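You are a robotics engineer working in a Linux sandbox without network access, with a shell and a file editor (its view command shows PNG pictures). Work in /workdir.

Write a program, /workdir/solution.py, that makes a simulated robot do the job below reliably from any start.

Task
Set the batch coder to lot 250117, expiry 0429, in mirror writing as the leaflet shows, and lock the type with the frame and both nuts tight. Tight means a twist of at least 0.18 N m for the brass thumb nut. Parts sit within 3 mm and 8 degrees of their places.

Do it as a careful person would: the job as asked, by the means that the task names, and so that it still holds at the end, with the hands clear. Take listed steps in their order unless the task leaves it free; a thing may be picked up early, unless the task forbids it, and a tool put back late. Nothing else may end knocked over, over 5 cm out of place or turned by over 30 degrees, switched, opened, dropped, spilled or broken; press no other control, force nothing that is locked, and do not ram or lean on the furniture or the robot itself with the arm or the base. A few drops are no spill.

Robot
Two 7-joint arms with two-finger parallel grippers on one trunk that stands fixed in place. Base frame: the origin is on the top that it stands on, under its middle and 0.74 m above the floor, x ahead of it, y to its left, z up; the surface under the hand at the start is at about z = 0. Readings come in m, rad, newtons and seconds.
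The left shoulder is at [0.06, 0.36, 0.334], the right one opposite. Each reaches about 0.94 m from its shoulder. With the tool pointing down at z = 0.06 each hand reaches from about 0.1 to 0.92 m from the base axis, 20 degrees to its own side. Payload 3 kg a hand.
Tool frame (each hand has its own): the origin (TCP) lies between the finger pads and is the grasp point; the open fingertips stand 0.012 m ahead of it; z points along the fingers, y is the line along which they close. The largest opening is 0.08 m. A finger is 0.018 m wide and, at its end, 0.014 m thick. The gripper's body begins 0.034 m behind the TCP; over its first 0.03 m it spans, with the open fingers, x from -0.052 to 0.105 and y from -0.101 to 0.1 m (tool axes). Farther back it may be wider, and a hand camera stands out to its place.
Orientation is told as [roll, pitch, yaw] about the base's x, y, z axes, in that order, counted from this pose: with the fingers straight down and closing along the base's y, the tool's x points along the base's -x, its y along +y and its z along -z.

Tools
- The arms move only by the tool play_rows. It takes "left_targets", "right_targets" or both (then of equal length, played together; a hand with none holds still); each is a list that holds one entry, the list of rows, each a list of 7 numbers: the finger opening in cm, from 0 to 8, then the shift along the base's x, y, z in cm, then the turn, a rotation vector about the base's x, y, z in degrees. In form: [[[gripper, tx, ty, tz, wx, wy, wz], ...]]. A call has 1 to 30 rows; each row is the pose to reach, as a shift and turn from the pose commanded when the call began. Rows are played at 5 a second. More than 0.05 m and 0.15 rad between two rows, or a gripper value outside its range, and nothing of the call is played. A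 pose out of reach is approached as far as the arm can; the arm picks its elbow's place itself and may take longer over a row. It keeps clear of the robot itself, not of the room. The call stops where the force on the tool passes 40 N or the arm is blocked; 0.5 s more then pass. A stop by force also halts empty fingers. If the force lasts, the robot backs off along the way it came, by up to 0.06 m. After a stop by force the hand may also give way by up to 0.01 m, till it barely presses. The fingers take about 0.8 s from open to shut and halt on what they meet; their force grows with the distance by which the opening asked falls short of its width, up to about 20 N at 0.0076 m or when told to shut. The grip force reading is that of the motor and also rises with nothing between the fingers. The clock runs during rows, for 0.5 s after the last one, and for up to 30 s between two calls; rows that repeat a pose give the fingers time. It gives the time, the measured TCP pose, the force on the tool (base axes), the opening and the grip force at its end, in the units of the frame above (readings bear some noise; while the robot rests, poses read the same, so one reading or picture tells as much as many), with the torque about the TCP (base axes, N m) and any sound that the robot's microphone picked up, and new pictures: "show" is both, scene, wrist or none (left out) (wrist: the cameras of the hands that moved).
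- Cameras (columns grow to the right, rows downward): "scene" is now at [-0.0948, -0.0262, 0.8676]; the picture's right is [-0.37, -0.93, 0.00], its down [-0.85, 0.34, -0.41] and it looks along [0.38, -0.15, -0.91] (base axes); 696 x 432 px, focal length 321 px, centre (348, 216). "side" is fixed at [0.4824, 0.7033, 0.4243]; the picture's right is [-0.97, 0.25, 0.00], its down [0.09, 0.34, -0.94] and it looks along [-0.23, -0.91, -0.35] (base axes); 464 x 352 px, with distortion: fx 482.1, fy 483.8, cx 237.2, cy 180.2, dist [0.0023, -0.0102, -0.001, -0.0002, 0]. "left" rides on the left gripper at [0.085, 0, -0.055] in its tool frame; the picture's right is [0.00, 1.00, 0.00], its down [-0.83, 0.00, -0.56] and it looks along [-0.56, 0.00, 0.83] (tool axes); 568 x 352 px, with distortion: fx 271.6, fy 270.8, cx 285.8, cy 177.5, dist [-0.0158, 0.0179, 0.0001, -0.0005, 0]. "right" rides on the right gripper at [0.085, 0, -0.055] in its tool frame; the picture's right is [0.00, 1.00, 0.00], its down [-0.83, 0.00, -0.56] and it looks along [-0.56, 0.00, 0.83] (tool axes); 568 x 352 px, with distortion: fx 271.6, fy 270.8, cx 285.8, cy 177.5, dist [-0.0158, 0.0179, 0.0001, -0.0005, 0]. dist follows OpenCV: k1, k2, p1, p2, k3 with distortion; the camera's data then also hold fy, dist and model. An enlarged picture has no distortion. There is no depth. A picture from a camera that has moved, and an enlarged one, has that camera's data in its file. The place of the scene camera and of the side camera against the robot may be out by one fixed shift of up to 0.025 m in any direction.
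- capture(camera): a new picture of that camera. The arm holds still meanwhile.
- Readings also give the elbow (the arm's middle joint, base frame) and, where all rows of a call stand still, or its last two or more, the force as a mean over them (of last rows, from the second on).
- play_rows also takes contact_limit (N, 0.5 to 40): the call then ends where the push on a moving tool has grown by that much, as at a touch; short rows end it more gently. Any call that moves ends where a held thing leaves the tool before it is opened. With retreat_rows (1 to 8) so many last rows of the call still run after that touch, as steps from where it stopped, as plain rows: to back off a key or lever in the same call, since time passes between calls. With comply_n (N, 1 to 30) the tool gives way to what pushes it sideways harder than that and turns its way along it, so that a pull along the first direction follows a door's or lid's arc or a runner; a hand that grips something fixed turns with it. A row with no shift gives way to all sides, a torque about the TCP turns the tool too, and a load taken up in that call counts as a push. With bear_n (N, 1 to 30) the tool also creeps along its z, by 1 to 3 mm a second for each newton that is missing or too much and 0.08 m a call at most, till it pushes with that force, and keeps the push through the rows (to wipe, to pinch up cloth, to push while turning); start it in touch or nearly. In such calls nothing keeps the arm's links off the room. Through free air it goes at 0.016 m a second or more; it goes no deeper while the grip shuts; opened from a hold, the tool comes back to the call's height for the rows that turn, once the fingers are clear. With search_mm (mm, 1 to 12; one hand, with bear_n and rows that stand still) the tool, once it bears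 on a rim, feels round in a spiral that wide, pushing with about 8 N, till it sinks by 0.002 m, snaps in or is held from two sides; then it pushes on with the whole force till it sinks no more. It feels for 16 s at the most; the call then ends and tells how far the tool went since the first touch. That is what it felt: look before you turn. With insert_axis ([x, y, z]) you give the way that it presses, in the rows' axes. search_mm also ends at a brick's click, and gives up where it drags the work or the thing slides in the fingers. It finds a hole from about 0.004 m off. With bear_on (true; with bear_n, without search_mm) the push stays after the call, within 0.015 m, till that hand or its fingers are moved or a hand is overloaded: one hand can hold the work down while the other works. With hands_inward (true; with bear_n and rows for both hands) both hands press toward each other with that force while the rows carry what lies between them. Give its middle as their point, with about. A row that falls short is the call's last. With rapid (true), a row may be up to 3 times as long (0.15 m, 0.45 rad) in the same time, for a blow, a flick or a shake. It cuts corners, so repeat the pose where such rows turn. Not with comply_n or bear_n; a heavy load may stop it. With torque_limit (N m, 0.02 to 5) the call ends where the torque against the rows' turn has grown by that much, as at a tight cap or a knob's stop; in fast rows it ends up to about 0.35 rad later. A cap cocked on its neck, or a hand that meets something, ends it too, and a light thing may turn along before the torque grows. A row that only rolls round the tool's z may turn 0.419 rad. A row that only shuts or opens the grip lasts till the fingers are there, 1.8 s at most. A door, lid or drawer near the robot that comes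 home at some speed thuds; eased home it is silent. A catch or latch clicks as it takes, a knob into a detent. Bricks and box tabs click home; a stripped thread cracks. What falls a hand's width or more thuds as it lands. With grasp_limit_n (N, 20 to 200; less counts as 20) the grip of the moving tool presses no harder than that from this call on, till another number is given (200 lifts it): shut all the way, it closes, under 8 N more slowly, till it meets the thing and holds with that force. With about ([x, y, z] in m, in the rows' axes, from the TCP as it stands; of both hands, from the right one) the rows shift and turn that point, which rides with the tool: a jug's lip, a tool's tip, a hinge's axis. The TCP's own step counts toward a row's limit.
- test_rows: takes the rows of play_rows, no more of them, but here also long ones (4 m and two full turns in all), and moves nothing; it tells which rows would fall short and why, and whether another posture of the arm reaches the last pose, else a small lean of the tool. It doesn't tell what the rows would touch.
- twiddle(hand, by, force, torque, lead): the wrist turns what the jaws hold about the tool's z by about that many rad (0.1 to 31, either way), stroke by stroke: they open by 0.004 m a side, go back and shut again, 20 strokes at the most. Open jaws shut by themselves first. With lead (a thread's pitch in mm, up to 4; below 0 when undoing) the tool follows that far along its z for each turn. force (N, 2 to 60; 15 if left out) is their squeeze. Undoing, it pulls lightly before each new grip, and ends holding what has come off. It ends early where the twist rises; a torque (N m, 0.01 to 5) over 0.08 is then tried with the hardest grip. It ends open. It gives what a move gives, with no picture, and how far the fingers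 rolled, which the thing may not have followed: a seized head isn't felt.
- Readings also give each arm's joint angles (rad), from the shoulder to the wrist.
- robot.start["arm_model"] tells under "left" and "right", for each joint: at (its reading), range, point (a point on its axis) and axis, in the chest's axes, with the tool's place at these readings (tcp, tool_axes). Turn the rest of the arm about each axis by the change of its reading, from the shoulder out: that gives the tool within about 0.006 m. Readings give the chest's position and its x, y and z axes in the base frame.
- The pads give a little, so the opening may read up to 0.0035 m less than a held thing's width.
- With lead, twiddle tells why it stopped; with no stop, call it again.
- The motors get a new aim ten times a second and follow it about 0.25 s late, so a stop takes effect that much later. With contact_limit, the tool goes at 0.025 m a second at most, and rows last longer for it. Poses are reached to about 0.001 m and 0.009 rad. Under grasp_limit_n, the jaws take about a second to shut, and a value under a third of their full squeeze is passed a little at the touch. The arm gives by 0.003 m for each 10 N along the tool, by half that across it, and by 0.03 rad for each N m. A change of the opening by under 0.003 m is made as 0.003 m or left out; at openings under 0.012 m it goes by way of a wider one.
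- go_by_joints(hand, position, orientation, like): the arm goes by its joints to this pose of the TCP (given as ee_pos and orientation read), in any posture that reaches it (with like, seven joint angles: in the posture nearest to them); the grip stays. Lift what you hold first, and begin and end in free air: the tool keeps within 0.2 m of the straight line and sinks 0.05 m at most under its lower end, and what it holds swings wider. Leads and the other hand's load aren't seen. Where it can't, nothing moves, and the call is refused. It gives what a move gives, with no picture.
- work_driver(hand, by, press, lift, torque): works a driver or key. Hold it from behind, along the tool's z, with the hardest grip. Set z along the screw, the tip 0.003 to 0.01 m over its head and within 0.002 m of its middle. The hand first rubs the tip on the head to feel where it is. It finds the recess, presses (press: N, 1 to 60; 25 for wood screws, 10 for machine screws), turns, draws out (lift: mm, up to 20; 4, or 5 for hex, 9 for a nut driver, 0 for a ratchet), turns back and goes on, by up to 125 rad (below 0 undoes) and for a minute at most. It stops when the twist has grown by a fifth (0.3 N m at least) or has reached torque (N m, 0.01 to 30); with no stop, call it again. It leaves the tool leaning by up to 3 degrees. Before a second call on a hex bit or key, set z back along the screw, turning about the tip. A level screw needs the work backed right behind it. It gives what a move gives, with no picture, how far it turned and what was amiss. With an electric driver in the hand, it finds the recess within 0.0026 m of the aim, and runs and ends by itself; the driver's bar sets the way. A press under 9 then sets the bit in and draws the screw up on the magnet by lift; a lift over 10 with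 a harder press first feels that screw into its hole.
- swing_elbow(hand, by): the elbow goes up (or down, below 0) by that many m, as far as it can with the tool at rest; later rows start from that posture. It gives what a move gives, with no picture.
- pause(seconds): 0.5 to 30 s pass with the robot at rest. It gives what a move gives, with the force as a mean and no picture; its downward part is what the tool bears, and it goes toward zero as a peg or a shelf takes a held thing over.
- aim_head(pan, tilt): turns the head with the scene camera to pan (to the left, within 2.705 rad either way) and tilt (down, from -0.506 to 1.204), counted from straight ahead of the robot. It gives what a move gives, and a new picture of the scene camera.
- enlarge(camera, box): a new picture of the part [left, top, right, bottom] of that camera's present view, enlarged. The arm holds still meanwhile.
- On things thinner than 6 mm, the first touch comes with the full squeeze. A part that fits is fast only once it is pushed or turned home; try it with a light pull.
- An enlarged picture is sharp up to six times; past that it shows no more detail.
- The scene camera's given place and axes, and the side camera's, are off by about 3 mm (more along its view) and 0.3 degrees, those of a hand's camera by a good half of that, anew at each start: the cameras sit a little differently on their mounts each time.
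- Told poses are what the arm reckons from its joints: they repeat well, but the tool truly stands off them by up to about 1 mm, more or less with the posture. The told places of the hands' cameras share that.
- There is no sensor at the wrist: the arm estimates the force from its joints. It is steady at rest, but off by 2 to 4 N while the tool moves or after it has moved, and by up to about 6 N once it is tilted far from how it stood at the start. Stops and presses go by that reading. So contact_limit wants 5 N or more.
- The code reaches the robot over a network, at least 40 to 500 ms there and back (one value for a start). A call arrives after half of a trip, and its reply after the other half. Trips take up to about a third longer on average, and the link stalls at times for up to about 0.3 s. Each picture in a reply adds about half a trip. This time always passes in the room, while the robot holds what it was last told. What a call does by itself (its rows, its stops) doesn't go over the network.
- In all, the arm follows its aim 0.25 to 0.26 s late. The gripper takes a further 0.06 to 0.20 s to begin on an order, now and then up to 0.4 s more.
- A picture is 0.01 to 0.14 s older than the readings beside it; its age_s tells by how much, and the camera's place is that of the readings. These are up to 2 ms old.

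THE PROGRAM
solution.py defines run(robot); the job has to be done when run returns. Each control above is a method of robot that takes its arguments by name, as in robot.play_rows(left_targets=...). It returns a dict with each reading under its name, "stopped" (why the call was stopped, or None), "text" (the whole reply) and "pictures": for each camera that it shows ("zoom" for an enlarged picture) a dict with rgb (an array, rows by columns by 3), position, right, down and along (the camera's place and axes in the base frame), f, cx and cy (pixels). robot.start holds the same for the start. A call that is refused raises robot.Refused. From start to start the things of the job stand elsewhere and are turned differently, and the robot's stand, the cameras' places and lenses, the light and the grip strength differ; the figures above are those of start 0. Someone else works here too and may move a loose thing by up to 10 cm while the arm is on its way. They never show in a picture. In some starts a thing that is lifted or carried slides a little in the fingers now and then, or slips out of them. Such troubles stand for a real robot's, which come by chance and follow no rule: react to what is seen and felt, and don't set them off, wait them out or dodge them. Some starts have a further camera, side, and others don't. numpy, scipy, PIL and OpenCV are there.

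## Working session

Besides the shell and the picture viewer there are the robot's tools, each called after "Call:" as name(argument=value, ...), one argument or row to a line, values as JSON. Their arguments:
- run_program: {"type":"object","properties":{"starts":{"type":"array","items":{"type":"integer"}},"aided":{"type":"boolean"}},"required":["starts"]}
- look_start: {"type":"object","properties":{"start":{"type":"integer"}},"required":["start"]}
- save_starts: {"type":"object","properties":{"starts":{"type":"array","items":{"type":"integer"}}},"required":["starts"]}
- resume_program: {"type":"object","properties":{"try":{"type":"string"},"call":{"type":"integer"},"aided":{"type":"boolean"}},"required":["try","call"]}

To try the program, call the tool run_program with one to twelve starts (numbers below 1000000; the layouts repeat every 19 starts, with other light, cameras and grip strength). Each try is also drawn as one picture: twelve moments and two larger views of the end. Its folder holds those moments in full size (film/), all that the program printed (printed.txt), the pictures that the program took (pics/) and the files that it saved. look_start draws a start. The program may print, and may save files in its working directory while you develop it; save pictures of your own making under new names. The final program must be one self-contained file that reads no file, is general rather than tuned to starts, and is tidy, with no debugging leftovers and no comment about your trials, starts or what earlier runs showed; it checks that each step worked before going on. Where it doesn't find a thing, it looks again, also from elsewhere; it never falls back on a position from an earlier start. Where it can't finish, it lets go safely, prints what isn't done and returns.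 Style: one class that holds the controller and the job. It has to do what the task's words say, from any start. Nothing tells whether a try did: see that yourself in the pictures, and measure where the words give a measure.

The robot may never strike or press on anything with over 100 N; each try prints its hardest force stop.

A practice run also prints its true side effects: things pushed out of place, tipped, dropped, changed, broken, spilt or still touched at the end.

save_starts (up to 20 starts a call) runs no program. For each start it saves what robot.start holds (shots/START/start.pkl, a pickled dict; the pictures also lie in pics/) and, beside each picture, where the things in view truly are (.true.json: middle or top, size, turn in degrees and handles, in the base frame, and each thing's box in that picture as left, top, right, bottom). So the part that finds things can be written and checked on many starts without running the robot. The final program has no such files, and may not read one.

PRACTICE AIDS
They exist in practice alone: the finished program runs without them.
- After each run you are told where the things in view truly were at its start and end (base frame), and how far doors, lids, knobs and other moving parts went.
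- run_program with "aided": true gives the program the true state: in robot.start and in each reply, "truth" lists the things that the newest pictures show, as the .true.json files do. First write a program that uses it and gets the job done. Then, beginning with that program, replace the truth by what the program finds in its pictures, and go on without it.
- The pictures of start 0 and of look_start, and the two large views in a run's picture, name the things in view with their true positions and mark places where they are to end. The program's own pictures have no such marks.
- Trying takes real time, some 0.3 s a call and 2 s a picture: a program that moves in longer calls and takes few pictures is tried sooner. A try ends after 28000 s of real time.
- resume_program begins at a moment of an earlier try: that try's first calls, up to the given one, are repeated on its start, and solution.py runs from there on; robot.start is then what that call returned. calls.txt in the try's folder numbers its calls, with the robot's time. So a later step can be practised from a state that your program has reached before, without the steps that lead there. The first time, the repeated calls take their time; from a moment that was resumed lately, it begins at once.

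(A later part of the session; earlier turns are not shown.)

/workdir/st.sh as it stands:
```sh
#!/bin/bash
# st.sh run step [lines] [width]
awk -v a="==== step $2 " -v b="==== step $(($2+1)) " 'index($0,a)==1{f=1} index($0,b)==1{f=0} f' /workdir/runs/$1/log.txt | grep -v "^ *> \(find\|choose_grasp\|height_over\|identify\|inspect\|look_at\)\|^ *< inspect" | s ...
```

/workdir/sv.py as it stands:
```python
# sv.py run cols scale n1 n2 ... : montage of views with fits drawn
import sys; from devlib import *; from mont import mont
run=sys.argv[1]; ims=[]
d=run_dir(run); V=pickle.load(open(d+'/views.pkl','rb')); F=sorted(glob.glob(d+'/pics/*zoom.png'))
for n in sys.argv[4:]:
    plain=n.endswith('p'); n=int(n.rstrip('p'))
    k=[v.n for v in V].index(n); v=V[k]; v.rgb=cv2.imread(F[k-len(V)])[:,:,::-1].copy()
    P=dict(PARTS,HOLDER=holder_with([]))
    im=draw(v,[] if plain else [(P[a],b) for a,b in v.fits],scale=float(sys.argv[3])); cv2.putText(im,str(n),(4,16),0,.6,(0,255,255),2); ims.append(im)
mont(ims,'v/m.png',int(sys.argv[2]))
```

```bash
cd /workdir; ./st.sh 038_start36 13 1,140 190 | grep -v "^ *fit\|^ *held" | tail -75
```

```text
 < look_at_nut P[271.4 99. 52.4] y-90.1 l0.0
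 .567 764.2 r 1 [270.6 98.9 58.7] [0.1 0.2 169.8] F [1.2, -0.5, -0.7] Tz -0.16 w 32.8 0.0 q3 -0.2 q7 -114 
 .568 773.2 r 30 torque=0.72 [271.2 98.5 58.4] [-0.2 -0.1 170.4] F [0.1, -0.2, -1.4] Tz -0.15 w 32.8 0.1 q3 -0.2 q7 -116 
 < look_at_nut P[271.2 99.4 51.6] y-90.1 l0.0
 .570 774.2 r 1 [271.1 98.6 56.4] [-0.1 -0.2 169.9] F [0.9, -1.3, -1.6] Tz -0.16 w 32.8 0.0 q3 -0.2 q7 -116 
 .571 782.8 r 30 torque=0.72 [270.6 98.9 56.5] [0.1 0.1 170.3] F [0.7, -0.2, -0.3] Tz -0.13 w 33.1 0.1 q3 -0.2 q7 -115 
 < look_at_nut P[271.3 99.2 50.9] y-90.1 l0.0
 .573 783.7 r 1 [271.3 98.7 56.9] [0.1 0.1 170. ] F [1.6, -1.7, -0.4] Tz -0.15 w 33.1 0.0 q3 -0.2 q7 -115 
 .574 792.8 r 30 torque=0.72 [270.7 99.4 56.3] [0. 0. 170.7] F [1.2, -0.2, -1.0] Tz -0.19 w 33.5 0.1 q3 -0.2 q7 -116 
 < look_at_nut P[271.2 99.1 50.1] y-90.1 l0.0
 .576 793.7 r 1 [270.7 99.2 56. ] [0. -0.1 170.1] F [1.3, -0.6, -2.2] Tz -0.2 w 33.5 0.2 q3 -0.2 q7 -116 
 .577 802.3 r 30 torque=0.72 [270.6 98.9 55.8] [0. 0. 170.3] F [0.6, -1.4, -1.7] Tz -0.14 w 32.8 0.1 q3 -0.2 q7 -116 
 < look_at_nut P[271.2 98.8 49.6] y-90.1 l0.0
 .579 803.3 r 1 [270.6 98.9 54.9] [0.1 0. 169.8] F [1.7, 0.5, -0.7] Tz 0.01 w 32.8 0.2 q3 -0.2 q7 -116 
 > tighten 88 0.21
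 .580 805.9 r 9 torque=0.207 [270. 98.3 54.6] [0.1 0. 81.9] F [-3.9, -2.3, -0.2] Tz -0.16 w 25.2 23.9 q3 -0.5 q7 -41 
 .581 807.7 r 5 torque=0.72 [270.6 98.9 55.8] [-0.1 0.1 170.5] F [0.1, 0.3, 1.3] Tz -0.18 w 33.1 0.1 q3 -0.2 q7 -116 
 < tighten False
 < look_at_nut P[271.2 98.9 49. ] y-90.1 l0.0
 .583 808.7 r 1 [270.7 98.8 55.4] [-0.1 0. 169.9] F [0.2, -1.2, 1.5] Tz -0.08 w 33.1 0.1 q3 -0.2 q7 -116 
 > tighten 88 0.40
 .584 811.7 r 9 torque=0.396 [270.3 98.8 54.6] [-0.1 0. 82.3] F [2.3, -0.5, -1.1] Tz 0.04 w 25.2 24.2 q3 -0.5 q7 -41 
 .585 813.6 r 5 torque=0.72 [271.1 98.6 54.7] [-0.1 -0.2 170.3] F [0.2, -0.9, -0.9] Tz -0.15 w 33.1 0.1 q3 -0.2 q7 -116 
 < tighten False
 < look_at_nut P[271.2 99. 49.2] y-90.1 l0.0
 .587 814.5 r 1 [270.9 98.9 55. ] [-0.2 -0.1 170. ] F [1.1, -0.9, -0.3] Tz -0.17 w 33.1 0.2 q3 -0.2 q7 -116 
 > tighten 88 0.21
 .588 816.2 r 9 torque=0.207 [271.1 98.7 55.2] [-0.1 -0.1 155.4] F [1.1, -0.1, 0.6] Tz -0.35 w 24.5 24.2 q3 -0.3 q7 -103 row 3 (right hand): the torque grew by the amount asked; the commande
 .589 818.0 r 5 torque=0.72 [270.8 99.1 55. ] [-0.1 0. 170.5] F [0.9, -0.4, -0.7] Tz -0.15 w 33.5 0.1 q3 -0.2 q7 -115 
 < tighten True
 < look_at_nut P[271.3 99.1 49.2] y-90.1 l0.0
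 .591 819.0 r 1 [270.8 99. 55. ] [-0.1 0. 170.3] F [0.8, -0.4, -0.7] Tz -0.16 w 33.5 0.1 q3 -0.2 q7 -115 
 > tighten 88 0.40
 .592 822.4 r 9 torque=0.396 [270.2 98.4 55.2] [0. 0.1 82.5] F [-0.2, -1.2, -0.7] Tz 0.04 w 24.8 24.0 q3 -0.5 q7 -39 
 .593 824.2 r 5 torque=0.72 [270.8 98.5 54.9] [-0.1 0.2 170.6] F [0.5, -1.2, 0.7] Tz 0.02 w 32.8 0.1 q3 -0.2 q7 -116 
 < tighten False
 < look_at_nut P[271.2 99.1 49.1] y-90.1 l0.0
 .595 825.1 r 1 [270.4 98.8 54.8] [-0.1 0.1 170. ] F [0.8, -0.7, 0.9] Tz -0.1 w 32.8 0.1 q3 -0.2 q7 -115 
 > tighten 88 0.21
 .596 827.1 r 9 torque=0.207 [270.4 98.8 54.8] [0.1 0.1 151. ] F [-0.8, -1.8, 1.6] Tz -0.03 w 24.8 23.6 q3 -0.3 q7 -98 row 4 (right hand): the torque grew by the amount asked; the commanded 
 .597 828.9 r 5 torque=0.72 [270.5 99.1 54.7] [0. 0.2 170. ] F [0.6, 0.1, -2.6] Tz -0.16 w 32.8 0.0 q3 -0.2 q7 -114 
 < tighten True
 < look_at_nut P[271.2 98.9 49.1] y-90.1 l0.0
 .599 829.9 r 1 [270.3 99. 54.6] [0. 0.2 169.8] F [0.6, 0.1, -2.7] Tz -0.17 w 32.8 0.0 q3 -0.2 q7 -114 
 > tighten 88 0.40
 .600 833.7 r 9 torque=0.396 [270.3 99.1 54.5] [0. -0.1 82.5] F [-0.4, 0.3, -1.3] Tz 0.09 w 25.2 23.7 q3 -0.5 q7 -39 
 .601 835.5 r 5 torque=0.72 [270.5 98.8 55. ] [-0.2 0.1 170.8] F [-0.3, -0.7, -0.8] Tz -0.18 w 33.1 0.1 q3 -0.2 q7 -116 
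 < tighten False
 < look_at_nut P[271.4 99.1 49.2] y-90.1 l0.0
 .603 836.5 r 1 [270.7 98.6 54.8] [-0.1 0. 170.2] F [0.4, -1.8, -0.2] Tz -0.21 w 33.1 0.1 q3 -0.2 q7 -115 
 > tighten 88 0.21
 .604 837.7 r 9 torque=0.207 [271.2 98.8 54.9] [-0.1 0.1 168.6] F [1.5, -3.1, 1.5] Tz -0.29 w 24.8 24.0 q3 -0.2 q7 -113 row 3 (right hand): the torque grew by the amount asked; the commanded
 .605 839.5 r 5 torque=0.72 [271.1 98.9 54.8] [-0.1 0.1 170.2] F [0.3, -3.1, 0.7] Tz -0.22 w 33.1 0.0 q3 -0.2 q7 -114 
 < tighten True
 < look_at_nut P[271.3 98.9 49.2] y-90.1 l0.0
 .607 840.5 r 1 [270.2 98.3 54.9] [-0.1 0.1 170.2] F [0.6, -1.9, 0.5] Tz -0.16 w 33.1 0.0 q3 -0.2 q7 -114 
 > tighten 88 0.40
 .608 844.1 r 9 torque=0.396 [270.2 98.5 55.3] [0. -0.2 82.3] F [-0.5, -0.9, -0.9] Tz 0.17 w 24.8 24.3 q3 -0.5 q7 -39 
 .609 846.1 r 5 torque=0.72 [270.3 99. 55.3] [-0.3 0. 170.6] F [-1.0, -0.2, 0.2] Tz -0.21 w 32.8 0.0 q3 -0.2 q7 -116 
 < tighten False
 < look_at_nut P[271.3 98.9 49.3] y-90.1 l0.0
 .611 847.1 r 1 [270.2 98.8 55.1] [-0.3 -0.1 170. ] F [-0.8, 0.0, -0.5] Tz -0.28 w 32.8 0.1 q3 -0.2 q7 -115 
 > tighten 88 0.21
 .612 848.4 r 9 torque=0.207 [270.6 98.7 55.1] [-0.2 -0.1 167.9] F [3.2, 0.7, -0.3] Tz -0.06 w 24.8 24.3 q3 -0.2 q7 -113 row 3 (right hand): the torque grew by the amount asked; the commande
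 .613 850.2 r 5 torque=0.72 [270.6 98.8 55. ] [-0.3 -0.1 169.7] F [-1.2, -0.7, -1.5] Tz -0.17 w 33.1 0.1 q3 -0.2 q7 -114 
 < tighten True
 < look_at_nut P[271.5 98.9 49.2] y-90.1 l0.0
 .615 851.1 r 1 [270.5 98.8 54.9] [-0.3 -0.1 169.7] F [-1.2, -0.8, -1.6] Tz -0.17 w 33.1 0.0 q3 -0.2 q7 -114 
 > tighten 88 0.40
 .616 854.7 r 9 torque=0.396 [270.2 99.1 55.1] [0.2 -0.3 82. ] F [1.3, -1.4, -0.5] Tz -0.11 w 24.8 23.9 q3 -0.5 q7 -39 
 .617 856.5 r 5 torque=0.72 [270.3 99.4 55.1] [0. 0.1 170.2] F [0.5, -3.4, -1.5] Tz -0.14 w 32.8 0.0 q3 -0.2 q7 -115 
 < tighten False
 .618 857.3 r 1 [270.7 98.3 94.8] [-0.1 0.1 169.7] F [0.4, 0.2, -1.6] Tz -0.33 w 32.8 0.0 q3 -0.3 q7 -112 
.620 858.9 r 4 [269.3 30.8 102.7] [-0.1 0. 169.7] F [0.8, -0.8, 0.0] Tz -0.21 w 32.8 0.0 q3 -0.3 q7 -113 
> locate_holder [view621]
```

```bash
cd /workdir; ./st.sh 038_start54 6 1,200 260 | tail -62 | head -44
```

```text
 .220 272.1 l 5 [360.3 248.9 269.7] [-0.2 34.9 0.1] F [-0.4, 0.0, -0.6] Tz -0.05 w 79.7 0.0 q3 0.2 q7 9 
 < choose_grasp <fit left H[439.6 171.6 37. ] y-60.0 p0.0 o34 c0.1>
< find [<upright None [439.6 171.6 20.5] y-60 z-60 l0 g8 s2.00>,<fit left H[439.6 171.6 37. ] y-60.0 p0.0 o34 c0.1>]
 .223 276.8 l 14 [440. 170.9 90.7] [0. -0.1 -59.8] F [0.1, 0.2, 0.0] Tz -0.13 w 34.2 0.1 q3 0.3 q7 -27 
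 < identify <upright 9 [436.3 177.5 20.2] y120 z-52 l0 g8.02593 s1.65>
 > survey [[..],[..]]
 .227 280.7 l 13 [430.4 169.3 279.6] [0. 24.9 0.1] F [0.2, -0.1, -0.9] Tz -0.04 w 79.8 0.0 q3 0.3 q7 18 
 .230 282.4 l 5 [360.4 249.3 269.6] [-0.2 34.9 -0.1] F [-0.3, -0.1, -0.2] Tz 0.04 w 79.8 0.2 q3 0.2 q7 9 
 .233 285.4 l 11 [399.9 319.5 659.9] [0. -0.1 0. ] F [0.3, 1.1, -1.0] Tz 0.11 w 79.8 0.1 q3 0.1 q7 3 
 .235 288.5 r 12 [429.8 -170. 280.9] [0.1 25.1 0. ] F [-2.3, -0.4, 0.3] Tz 0.36 w 79.8 0.1 q3 0.1 q7 19 
 .238 290.3 r 5 [359.5 -250.2 271.7] [0.3 35.2 0.2] F [-1.9, -1.4, -0.4] Tz 0.1 w 79.8 0.2 q3 0.0 q7 12 
 > survey [..]
 .241 292.3 r 6 [299. -90.1 221.1] [-0.2 41.9 -0.1] F [-1.9, -0.3, 0.4] Tz 0.12 w 79.8 0.1 q3 0.2 q7 24 
 < identify <upright 1 [101.2 135.4 12.1] y-130 z-35 l0 g0 s1.62>
 .245 295.1 r 7 [499.9 -100.4 240.8] [-0.2 30.2 0.1] F [-3.0, -1.2, -0.9] Tz -0.2 w 79.8 0.1 q3 0.1 q7 22 
 .248 297.5 r 8 [468.6 -350.4 261.6] [0.3 30.1 0.2] F [-2.6, -2.6, -0.4] Tz 0.0 w 79.8 0.0 q3 -0.1 q7 1 
 .251 299.3 r 5 [349.5 -329.9 241.3] [0. 49.9 0.2] F [-2.9, -0.3, -0.4] Tz 0.15 w 79.8 0.0 q3 -0.1 q7 3 
 .254 302.5 r 12 [398.6 -320.1 661.3] [0.1 0.1 -0.2] F [-1.8, -0.8, -1.2] Tz 0.16 w 79.8 0.1 q3 -0.0 q7 8 
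 .256 305.9 l 14 [300.1 89.6 219.6] [0.2 42.2 0.3] F [1.5, 0.3, -0.3] Tz 0.01 w 79.8 0.0 q3 0.5 q7 24 
 .260 308.6 l 7 [500.6 99.9 239.5] [-0.1 30.2 -0.2] F [0.1, 0.0, -0.3] Tz -0.04 w 79.8 0.1 q3 0.4 q7 25 
 .263 311.1 l 8 [469.9 349.7 259.6] [-0.1 30.2 -0.2] F [0.5, 0.4, -0.3] Tz -0.04 w 79.8 0.1 q3 0.2 q7 1 
 .266 312.9 l 5 [350.5 329.3 239.8] [-0.1 49.9 -0.2] F [1.4, 0.5, -0.3] Tz 0.03 w 79.8 0.0 q3 0.2 q7 2 
 < choose_grasp <fit right H[101.3 135.3 28.6] y39.4 p0.0 o36 c2.6>
< find [<upright 1 [101.2 135.4 12.1] y-130 z-35 l0 g0 s1.62>,<fit right H[101.3 135.3 28.6] y39.4 p0.0 o36 c2.6>]
 .269 316.9 l 12 [400.1 319.3 659.1] [0. 0. 0.] F [-0.5, -0.3, -1.1] Tz 0.02 w 79.8 0.1 q3 0.2 q7 1 
 .271 323.0 r 24 [150.2 129.8 122.8] [-0.1 -0.2 174.6] F [-2.3, -1.8, -0.1] Tz 0.12 w 36.5 0.0 q3 0.3 q7 -89 
 < identify <upright 1 [100.7 135.2 12.6] y-129 z155 l0 g0 s1.62>
< choose_grasp <fit right H[100.7 135.2 29.1] y39.9 p0.0 o36 c2.0>
> pick <upright 1 [100.7 135.2 12.6] y-129 z155 l0 g0 s1.62> <fit right H[100.7 135.2 29.1] y39.9 p0.0 o36 c2.0>
 .275 329.8 r 24 [399.4 -170. 251.3] [0. -0.3 0. ] F [-2.4, -0.9, -1.5] Tz 0.13 w 36.5 0.0 q3 0.1 q7 28 
 .276 330.7 r 1 [399.5 -169.9 251.3] [0.1 -0.2 0. ] F [-2.7, -0.9, -1.5] Tz 0.08 w 36.5 0.1 q3 0.1 q7 28 
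 .277 333.2 r HOP hand=right [99.5 135.2 145.9] [-0.1 0.1 39.8] F [-1.3, -2.1, -1.7] Tz -0.09 w 36.5 0.0 q3 1.1 q7 67 UNSOUND-3 
 .279 334.2 r 2 [99.6 134.9 64.8] [-0.2 0.2 39.8] F [-1.8, -0.8, -0.4] Tz 0.27 w 36.5 0.1 q3 0.8 q7 77 
 .281 336.2 r 7 contac=9 [99.6 135.4 30. ] [-0.1 0.1 39.9] F [-1.8, 0.4, -2.0] Tz 0.12 w 36.5 0.1 q3 0.7 q7 81 
 .282 337.2 r 1 grasp_=50 [99.6 135.4 30.2] [-0.2 0.1 39.9] F [-1.9, 0.5, -1.4] Tz 0.11 w 16.2 38.0 q3 0.7 q7 81 
 .283 337.9 r 1 [99.7 135.2 64.3] [0. -0.1 39.8] F [-1.5, -1.1, -1.6] Tz -0.02 w 16.2 38.1 q3 0.8 q7 78 
< pick True
.284 339.4 r 5 [100.6 135. 217. ] [0. 0. 39.8] F [-1.2, -0.6, -0.6] Tz 0.17 w 16.2 38.0 q3 1.4 q7 52 UNSOUND-25 ['right hand out of reach, approached as far as the arm can: row 4 (row 4: the arm would meet the other arm; short by 0.013 m and 0.0 rad)']
> recover
 .285 340.2 r 1 [100.4 135.2 217.1] [0. -0.1 39.8] F [-1.3, -0.6, -0.7] Tz 0.17 w 16.2 37.9 q3 1.4 q7 52 UNSOUND-25 
 > put_down
 .286 341.1 r 3 [100.5 135.2 217.1] [0. -0.1 39.8] F [-1.2, -0.5, -0.6] Tz 0.17 w 16.2 38.1 q3 1.4 q7 52 UNSOUND-25 ['right hand out of reach, approached as far as the arm can: row 1 (row 1: the arm would meet the other arm; short by 0.045 m and 0.0 rad)']
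 ! RuntimeError('the arm fell short')
 ! RuntimeError('the arm fell short')
```

View /workdir/runs/038_start36/film.png

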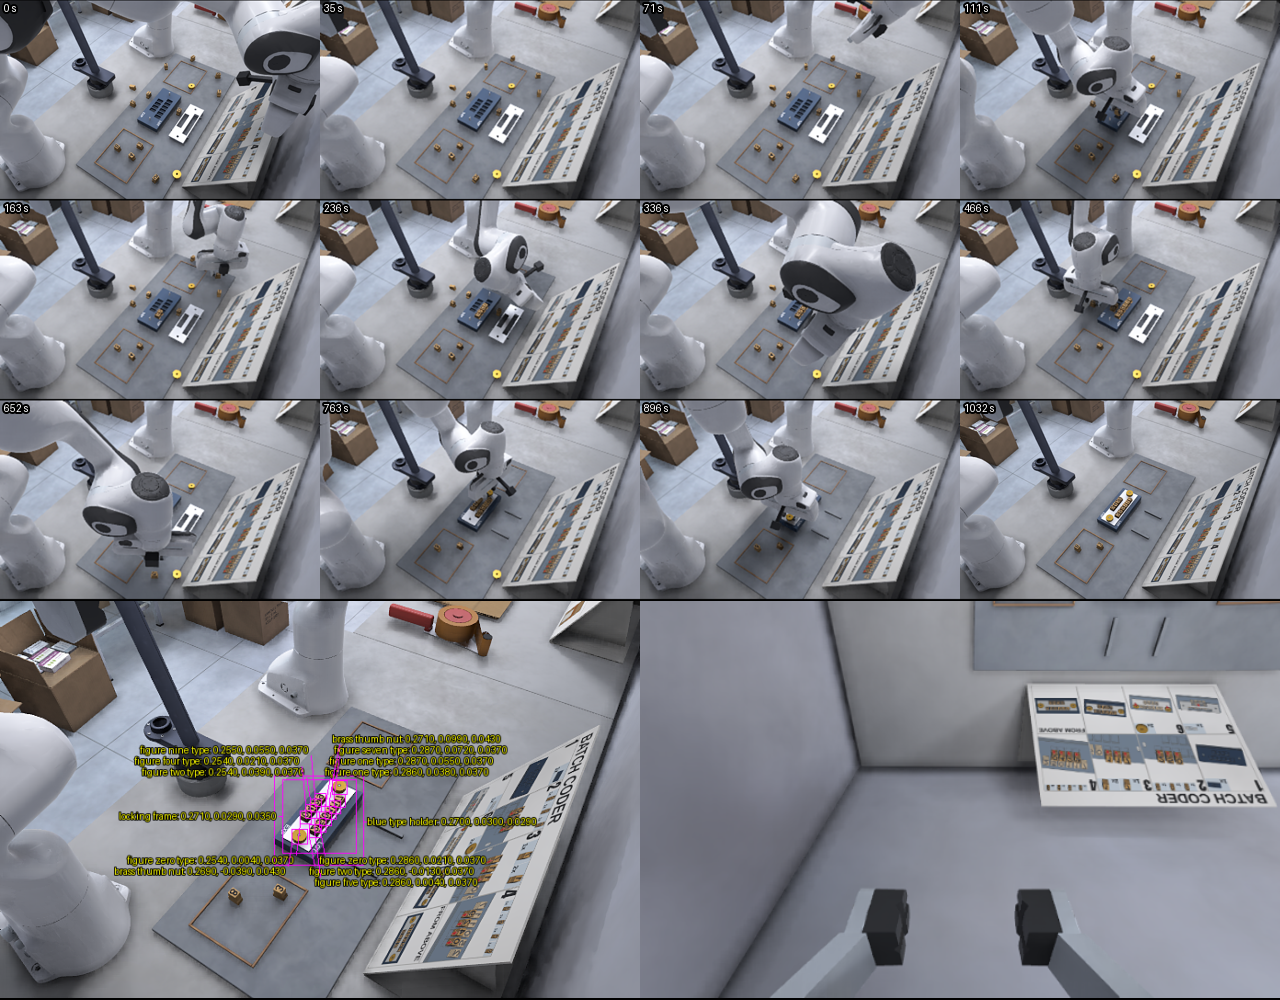

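```bash
cd /workdir; ./st.sh 038_start54 6 1,32 230; echo; ./st.sh 038_start36 7 1,200 200 | grep -v "^ *fit" | head -50
```

```text
==== step 6 type 5, a 1 after call 159 cpu 19 18:32:01
 < choose_grasp <move left H[178.9 -186.7 13.3] y160.8 p0.0 o40 c11.5>
< find [<on its wide side None [184.1 -191.4 6.4] y-91 z139 l91 g0 s1.39>,<move left H[178.9 -186.7 13.3] y160.8 p0.0 o40 c11.5>]
 .161 196.4 l 14 [184.2 -191.3 76.1] [0.2 -0.1 3.7] F [0.8, 1.2, -0.4] Tz -0.1 w 40.2 0.1 q3 -0.1 q7 77 
 < identify <on its wide side None [183.2 -190.2 6.4] y68 z138 l90 g0 s1.35>
< choose_grasp <move left H[178. -185.6 13.3] y160.4 p0.0 o40 c11.5>
> pick <on its wide side None [183.2 -190.2 6.4] y68 z138 l90 g0 s1.35> <move left H[178. -185.6 13.3] y160.4 p0.0 o40 c11.5>
 .165 204.4 l 28 [177.9 -186.6 48.1] [-0.2 0.1 160.3] F [0.7, 1.4, 0.0] Tz -0.09 w 40.2 0.0 q3 0.5 q7 -101 
 .167 206.6 l 8 contac=9 [178.2 -186.6 13. ] [-0.1 0.1 160.5] F [0.1, -0.1, 0.0] Tz 0.03 w 40.2 0.0 q3 0.4 q7 -98 
 .168 207.7 l 1 grasp_=50 [178.2 -186.6 13.2] [-0.1 0.1 160.5] F [0.7, 0.3, -0.1] Tz -0.07 w 21.1 38.0 q3 0.4 q7 -98 
 .169 208.5 l 1 [177.6 -186.3 47.7] [-0.2 0.1 160.5] F [0.5, 1.4, -0.8] Tz 0.16 w 21.1 38.3 q3 0.5 q7 -100 
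< pick True
> put_down [P[335.9 -43.2 24. ] y-90.2 l0.0] False
 .171 212.9 l 17 [439.6 164. 40.9] [0. 0.1 -90. ] F [0.1, 0.7, 0.7] Tz -0.16 w 21.1 37.6 q3 0.1 q7 -58 
 .172 214.2 l 4 contac=7 [440. 163.6 21.8] [0. 0.1 -90. ] F [0.0, 0.0, 0.2] Tz 0.04 w 21.1 37.7 q3 0.0 q7 -58 
 > release 29.20 45
 .173 215.2 l 1 grasp_=50 [439.9 163.6 21.8] [0. 0.1 -90. ] F [0.1, -0.1, 0.3] Tz 0.04 w 29.1 0.1 q3 0.0 q7 -58 
 .174 216.2 l 2 [439.7 163.4 66.4] [0. 0.1 -90. ] F [0.1, 0.5, -0.2] Tz -0.08 w 29.1 0.1 q3 0.1 q7 -59 
 < choose_grasp <tilt left H[438.9 160.9 22.7] y-101.0 p40.0 o41 c1.8>
< find [<on its wide side None [439.6 171.6 14.5] y90 z-90 l90 g8 s2.00>,<tilt left H[438.9 160.9 22.7] y-101.0 p40.0 o41 c1.8>]
 .176 221.3 l 19 [440.1 170.7 84. ] [0.1 -0.2 135.1] F [-0.3, 0.4, -0.8] Tz -0.29 w 41.1 0.0 q3 0.5 q7 -187 
 < identify <on its wide side None [439.9 168. 14.4] y-127 z-91 l90 g8.01924 s1.32>
< choose_grasp <tilt left H[439. 157.3 22.7] y-101.8 p40.0 o41 c1.8>
> pick <on its wide side None [439.9 168. 14.4] y-127 z-91 l90 g8.01924 s1.32> <tilt left H[439. 157.3 22.7] y-101.8 p40.0 o41 c1.8>
 .180 227.8 l 23 [439.4 155.9 57.4] [-0.1 39.9 -101.9] F [-1.1, 0.8, -0.2] Tz 0.01 w 41.1 0.1 q3 -0.3 q7 -31 
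 .182 230.1 l 8 contac=9 [439.2 155.9 23.1] [-0.1 39.8 -102.1] F [-1.5, -1.1, 2.7] Tz -0.21 w 41.0 0.1 q3 -0.3 q7 -29 
 .183 231.2 l 1 grasp_=50 [439.6 156.9 23. ] [0. 39.8 -102. ] F [-1.3, -1.2, 3.0] Tz -0.01 w 16.2 38.2 q3 -0.3 q7 -29 
 .184 232.0 l 1 [438.6 157.1 57.6] [-0.1 39.8 -102.1] F [-0.7, 1.6, -0.3] Tz -0.02 w 16.2 37.8 q3 -0.3 q7 -30 
< pick True
> put_down [P[335.9 -43.2 24. ] y-90.2 l0.0] True
 .186 236.1 l 17 [437.9 174.9 54.2] [0.3 -32.8 -60.1] F [-1.3, 0.2, 1.2] Tz 0.11 w 16.2 38.0 q3 0.2 q7 -157 
 .187 237.6 l 5 contac=7 [437.5 175.1 42.4] [0.3 -32.7 -60.1] F [-0.1, -0.4, 0.1] Tz -0.31 w 16.0 38.2 q3 0.2 q7 -159 row 5 (left hand): the force on the tool changed by as much as was asked; the commanded pose now li 

==== step 7 type 6, a 7 after call 216 cpu 25 18:33:54
 < choose_grasp <fit right H[193.4 67.2 37. ] y1.7 p0.0 o34 c1.0>
< find [<upright 7 [193.4 67.3 20.5] y-178 z-130 l0 g8.01243 s1.65>,<fit right H[193.4 67.2 37. ] y1.7 p0.0 o34 c1.0>]
 .218 274.0 l 17 [399.8 319.8 659.4] [0.2 -0.2 0. ] F [-0.3, -1.1, -0.5] Tz -0.13 w 19.4 0.2 q3 0.1 q7 3 
 .219 275.1 r 1 [400.2 -320.3 660.7] [0. 0.1 0.1] F [-0.6, -1.1, -2.7] Tz -0.02 w 34.2 0.0 q3 -0.1 q7 8 
 .220 277.8 r HOP hand=right [193.9 67.1 145.6] [0. -0.1 1.6] F [-0.5, 0.5, 0.6] Tz -0.03 w 34.2 0.1 q3 0.1 q7 72 
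 .222 278.9 r 2 [194.3 67.3 91.2] [0. -0.1 1.6] F [0.9, -1.4, -0.8] Tz -0.02 w 34.2 0.1 q3 -0.0 q7 71 
 < identify <upright 7 [193.1 66.4 20. ] y-178 z-13 l1 g8.01243 s1.64>
< choose_grasp <fit right H[193.2 66.3 36.5] y1.8 p0.0 o34 c0.4>
> pick <upright 7 [193.1 66.4 20. ] y-178 z-13 l1 g8.01243 s1.64> <fit right H[193.2 66.3 36.5] y1.8 p0.0 o34 c0.4>
 .226 281.9 r 3 [194. 65.2 72.3] [0. -0.1 1.6] F [0.2, -0.8, 1.0] Tz 0.05 w 34.2 0.0 q3 -0.0 q7 71 
 .228 284.2 r 8 contac=9 [193.4 66. 37.4] [0. -0.1 1.6] F [-1.3, -0.3, -0.1] Tz 0.01 w 34.2 0.1 q3 -0.0 q7 71 
 .229 285.8 r 1 grasp_=50 [193.1 65.8 37.4] [0. -0.1 2.1] F [-0.1, -0.1, 1.5] Tz -0.13 w 16.2 23.9 q3 -0.0 q7 71 
 .230 286.7 r 1 [193.5 65.6 71.7] [0. -0.1 2.1] F [2.1, -0.2, -1.6] Tz -0.06 w 16.2 24.1 q3 0.0 q7 71 
< pick True
.232 290.2 r 14 [286.4 71.7 99.4] [-0.1 0.1 89.5] F [-0.2, -1.8, -1.0] Tz -0.19 w 16.2 24.0 q3 0.2 q7 -22 
 held 233 TYPE P[285.9 72.8 70.1] y-90.6 l0.1 moved [-0.69 -0.08 0.39 -0.02 -0. -0.06] share 0.96
.234 291.2 r 1 [285.5 72.9 78.8] [-0.1 0.1 90. ] F [-0.6, -1.4, -1.6] Tz -0.26 w 16.2 23.7 q3 0.2 q7 -21 
.235 292.4 r 3 contac=9 [285.5 72.1 66.7] [-0.1 0.1 90. ] F [0.4, -1.7, -0.4] Tz -0.11 w 16.2 24.2 q3 0.2 q7 -21 
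 held 236 TYPE P[285. 73.2 40.5] y-90.1 l0.1 moved [-0.47 0.01 3.03 -0.03 -0. -0.06] share 0.79
.237 293.4 r 1 [285.6 71.6 59.6] [-0.1 0.2 90. ] F [0.4, 0.3, -1.0] Tz -0.07 w 16.2 24.1 q3 0.1 q7 -21 
.238 299.4 r 3 bear_n=8 search=3 [285.2 71.1 53.3] [-0.3 -0.7 90.2] F [-1.3, -2.2, -1.2] Tz -0.34 w 16.2 24.1 q3 0.1 q7 -21 row 3 (right hand): it sank and bears again, or is held from two sides; the 
< height_over 2.87
< height_over 2.87
.239 300.2 r 1 [285.6 70.8 64. ] [-0.3 -0.7 90.1] F [2.1, -0.9, -0.2] Tz -0.12 w 16.2 24.2 q3 0.2 q7 -21 
 held 240 TYPE P[285.2 72.6 38.6] y-90.1 l0.9 moved [0.09 0.05 0.75 -0.07 -0. -0.1 ] share 0.78
.241 301.2 r 1 [285.3 72.2 58.7] [-0.1 0.1 90.2] F [-0.3, -1.5, -1.8] Tz -0.07 w 16.2 23.9 q3 0.2 q7 -21 
.242 307.8 r 3 bear_n=8 search=3 [286.1 71.2 53. ] [-0.1 -0.7 90.8] F [-1.7, -0.5, 0.7] Tz -0.13 w 16.2 24.3 q3 0.2 q7 -21 row 3 (right hand): it sank and bears again, or is held from two sides; the c
< height_over 3.40
< height_over 3.40
.243 308.6 r 1 [286.1 71. 63.3] [-0.1 -0.7 90.8] F [0.5, 0.4, -0.5] Tz -0.25 w 16.2 24.1 q3 0.2 q7 -22 
 held 244 TYPE P[285.8 73. 38.1] y-89.5 l0.8 moved [-0.09 -0.05 0.38 -0.04 -0. -0.08] share 0.80
.245 309.5 r 1 [285.7 72.3 58.4] [0.1 0.1 90.2] F [0.1, -1.0, -0.3] Tz -0.24 w 16.2 24.5 q3 0.2 q7 -21 
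.246 316.1 r 3 bear_n=8 search=3 [286.2 71.3 53. ] [-0.1 -0.4 91.2] F [-1.6, -1.7, 1.6] Tz -0.19 w 16.2 23.5 q3 0.2 q7 -21 row 3 (right hand): it sank and bears again, or is held from two sides; the c
< height_over 3.89
< height_over 3.89
.247 316.9 r 1 [285.8 71.3 63.1] [-0.1 -0.4 91.1] F [-0.9, 0.1, -1.5] Tz -0.21 w 16.2 24.2 q3 0.2 q7 -21 
 held 248 TYPE P[285.4 73.7 38.1] y-89.3 l0.5 moved [-0.57 0.01 -0.02 -0.06 -0. -0.11] share 0.84
.249 317.9 r 1 [286. 71.3 58.8] [-0.3 0.1 90.1] F [-0.3, -2.2, -1.0] Tz -0.08 w 16.2 24.4 q3 0.2 q7 -20 
.250 324.0 r 3 bear_n=8 search=3 [285.8 71. 52.9] [-0.4 -0.6 90.9] F [-0.4, 1.1, -0.5] Tz -0.12 w 16.2 24.2 q3 0.2 q7 -20 row 3 (right hand): it sank and bears again, or is held from two sides; the co
< height_over 3.69
< height_over 3.69
.251 324.8 r 1 [285.4 71.1 63.1] [-0.3 -0.6 90.9] F [0.3, -1.6, -0.9] Tz -0.27 w 16.2 24.0 q3 0.2 q7 -21 
 held 252 TYPE P[285. 73.6 37.9] y-89.6 l0.7 moved [0.01 -0.04 -0.16 -0.06 -0. -0.1 ] share 0.84
> recover
 .253 325.8 r 1 [285.9 70.9 92.4] [-0.3 -0.6 90.9] F [0.0, 0.5, -1.3] Tz -0.23 w 16.2 23.3 q3 0.2 q7 -23 
 > put_down
 .255 328.2 r 8 [389.7 -136.1 54.2] [-0.2 -0.6 90.1] F [-1.0, -2.4, -0.4] Tz -0.02 w 16.2 23.9 q3 0.1 q7 -52 
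 .256 329.9 r 4 contac=7 [390.2 -135.2 36.9] [-0.2 -0.5 90. ] F [-0.4, -0.6, -0.4] Tz -0.02 w 16.2 24.1 q3 0.1 q7 -52 row 4 (right hand): the force on the tool changed by as much as was asked; the com
 > release 28.20 45
```

```bash
cd /workdir; python3 sv.py 038_start36 2 1 233 236 240 236p; grep -n "def refit_held" -A28 src/d_find.py; cat src/c_fit.py
```

```text
47:def refit_held(view, part, guess, alike):
48-    """Fit a thing that is held along its y. It may have slid or swung between the pads."""
49-    def fit_from(start, swing):
50-        return fit([view], part, start, [2, 0.7, 2, 0.3, swing, 0.1 if part is NUT else 0.5],
51-                   (3, 2, 1.2, 0.7, 0.5, 0.4), alike=alike if part is not FRAME else ())
52-
53-    def best_of(angles, swing):
54-        fits = [fit_from(guess, swing)]
55-        if fits[0][1] < 0.75:
56-            fits += [fit_from(guess @ at(x, 0, z) @ turn(Y, angle), swing)
57-                     for x, z, angle in itertools.product((0, -4, 4), (0, -4, -8), angles)]
58-        return max(fits, key=lambda item: item[1])
59-
60-    free = best_of((0, -12, 12), 4)
61-    if part is FRAME:
62-        return free
63-    level_fit = best_of((0,), 0.02)  # a small thing's swing is hard to tell, so it must fit clearly better
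64-    return free if free[1] > level_fit[1] + 0.2 else level_fit
65-
66-
67-# ---------------------------------------------------------------- finding and reading types and nuts
68-
69-GLYPH_CELL, PATCH_CELL = 0.25, 0.6
70-STANCES = {"upright": (TYPE, np.eye(4), 180), "on its wide side": (TYPE, turn(Y, 90), 360),
71-           "on its narrow side": (TYPE, turn(X, 98), 360), "on its head": (TYPE, turn(X, 180), 180),
72-           "nut": (NUT, np.eye(4), 1)}
73-
74-
75-def draw_figure(strokes):


# ---------------------------------------------------------------- pictures and fitting

def lens_of(picture):
    """The pose, focal lengths and centre of the camera that took a picture."""
    return Record(pose=pose_of(picture["position"], [picture[key] for key in ("right", "down", "along")]),
                  focal=np.array([picture["f"], picture.get("fy", picture["f"])]),
                  centre=np.array([picture["cx"], picture["cy"]]) - 0.5, size=np.array(picture["rgb"].shape[1::-1]))


def project(view, points):
    local = carry(inverse(view.pose), points)
    return local[..., :2] / np.maximum(local[..., 2:], 1.0) * view.focal + view.centre


def sight(view, pixels):
    """The directions in which a view's pixels look."""
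    plane = (np.asarray(pixels, float) - view.centre) / view.focal
    return np.concatenate([plane, np.ones_like(plane[..., :1])], -1) @ view.pose[:3, :3].T


def on_level(view, pixels, height):
    ways = sight(view, pixels)
    return place(view.pose) + ways * (height - view.pose[2, 3]) / np.minimum(ways[..., 2:], -1e-3)


def in_picture(view, pixels, margin=2):
    return ((pixels > margin) & (pixels < view.size - 1 - margin)).all(-1)


def sample(image, pixels):
    pixels = pixels.astype(np.float32)
    return cv2.remap(image, pixels[..., 0], pixels[..., 1], cv2.INTER_LINEAR, borderMode=cv2.BORDER_REPLICATE)


def visible_edges(view, part, pose, blockers=(), alike=()):
    """The edge points that a view should show, the way across each, and the colour that falls off that way."""
    eye = carry(inverse(pose), place(view.pose))
    point, along, first, second, colour = part.edges.swapaxes(0, 1)
    to_eye = eye - point
    faces = (to_eye * first).sum(1) > 0, (to_eye * second).sum(1) > 0
    across = unit(np.cross(along, to_eye))
    outward = np.where(part.is_rim[:, None], second, first + second)
    across *= np.sign((across * outward).sum(1))[:, None]
    point = point + across * part.rounding
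    shown = np.where(part.is_rim, faces[0], faces[0] != faces[1]) & ~hidden(eye, point, part.covers)
    if part.rounding:
        shown &= ~hidden(eye, point + across * (0.45 * part.rounding + 0.3), part.boxes, reach=9)
    point, across = carry(pose, point), across @ pose[:3, :3].T
    shown &= in_picture(view, project(view, point), 4)
    shown[shown] = ~hidden(place(view.pose), point[shown], [*view.blockers, *blockers])
    shown[shown] = ~hidden(place(view.pose), point[shown], alike, reach=2)
    return point[shown], across[shown], colour[shown]


def find_edges(view, point, across, colour, reach):
    """How far off each edge point the picture's edge lies, how clear it is, and the size of a pixel there."""
    pixel = carry(inverse(view.pose), point)[:, 2] / view.focal[0]
    step = np.maximum(reach / 10, 0.35 * pixel)
    offsets = np.arange(-12, 13) * step[:, None]
    profile = sample(view.smooth, project(view, point[:, None] + offsets[..., None] * across[:, None]))
    profile = np.einsum("nkc,nc->nk", profile, colour)
    fall = profile[:, :-4] + profile[:, 1:-3] - profile[:, 3:-1] - profile[:, 4:]
    best = (fall * (1 - 0.5 * np.linspace(-1, 1, 21) ** 2))[:, 1:-1].argmax(1) + 1
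    before, peak, after = (fall[np.arange(len(best)), best + k] for k in (-1, 0, 1))
    between = np.clip(0.5 * (after - before) / np.maximum(2 * peak - before - after, 1e-3), -1, 1)
    return (best - 10 + between) * step, np.clip((peak - 3) / 14, 0, 1), pixel


def fit(views, part, guess, spread, reaches=(2.5, 1.5, 0.8, 0.5, 0.4), blockers=(), alike=()):
    """Move a part till its edges lie on those in the views.

    spread tells how far the guess may be off along and about the part's own axes. Edges are left out
    where they lie behind a blocker, or before or behind a box that is alike in colour.
    Gives the pose and the share of its edges that were found.
    """
    pose, spread, share = guess, np.array(spread, float), 0.0
    for reach in reaches:
        found = []
        for view in views:
            point, across, colour = visible_edges(view, part, pose, blockers, alike)
            if len(point):
                lever = np.radians(np.cross(point - place(pose), across))
                rates = np.hstack([across @ pose[:3, :3], lever @ pose[:3, :3]])
                found.append((rates, *find_edges(view, point, across, colour, reach)))
        if sum(len(item[0]) for item in found) < 12:
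            return guess, 0.0
        rates, offsets, clarity, pixel = (np.concatenate(column) for column in zip(*found))
        gone = six(inverse(guess) @ pose)
        change, scale = np.zeros(6), np.maximum(0.7 * pixel, reach / 5)
        for widen in (4, 2, 1, 1, 1):
            weights = clarity / (1 + ((offsets - rates @ change) / (scale * widen)) ** 2) ** 2 / (1.5 * scale) ** 2
            change = np.linalg.solve(rates.T @ (rates * weights[:, None]) + np.diag(spread ** -2),
                                     rates.T @ (weights * offsets) - gone / spread ** 2)
        pose = pose @ from_six(change)
        share = np.mean((clarity > 0.2) & (np.abs(offsets - rates @ change) < np.maximum(1.2 * pixel, 0.2)))
    return pose, share
```

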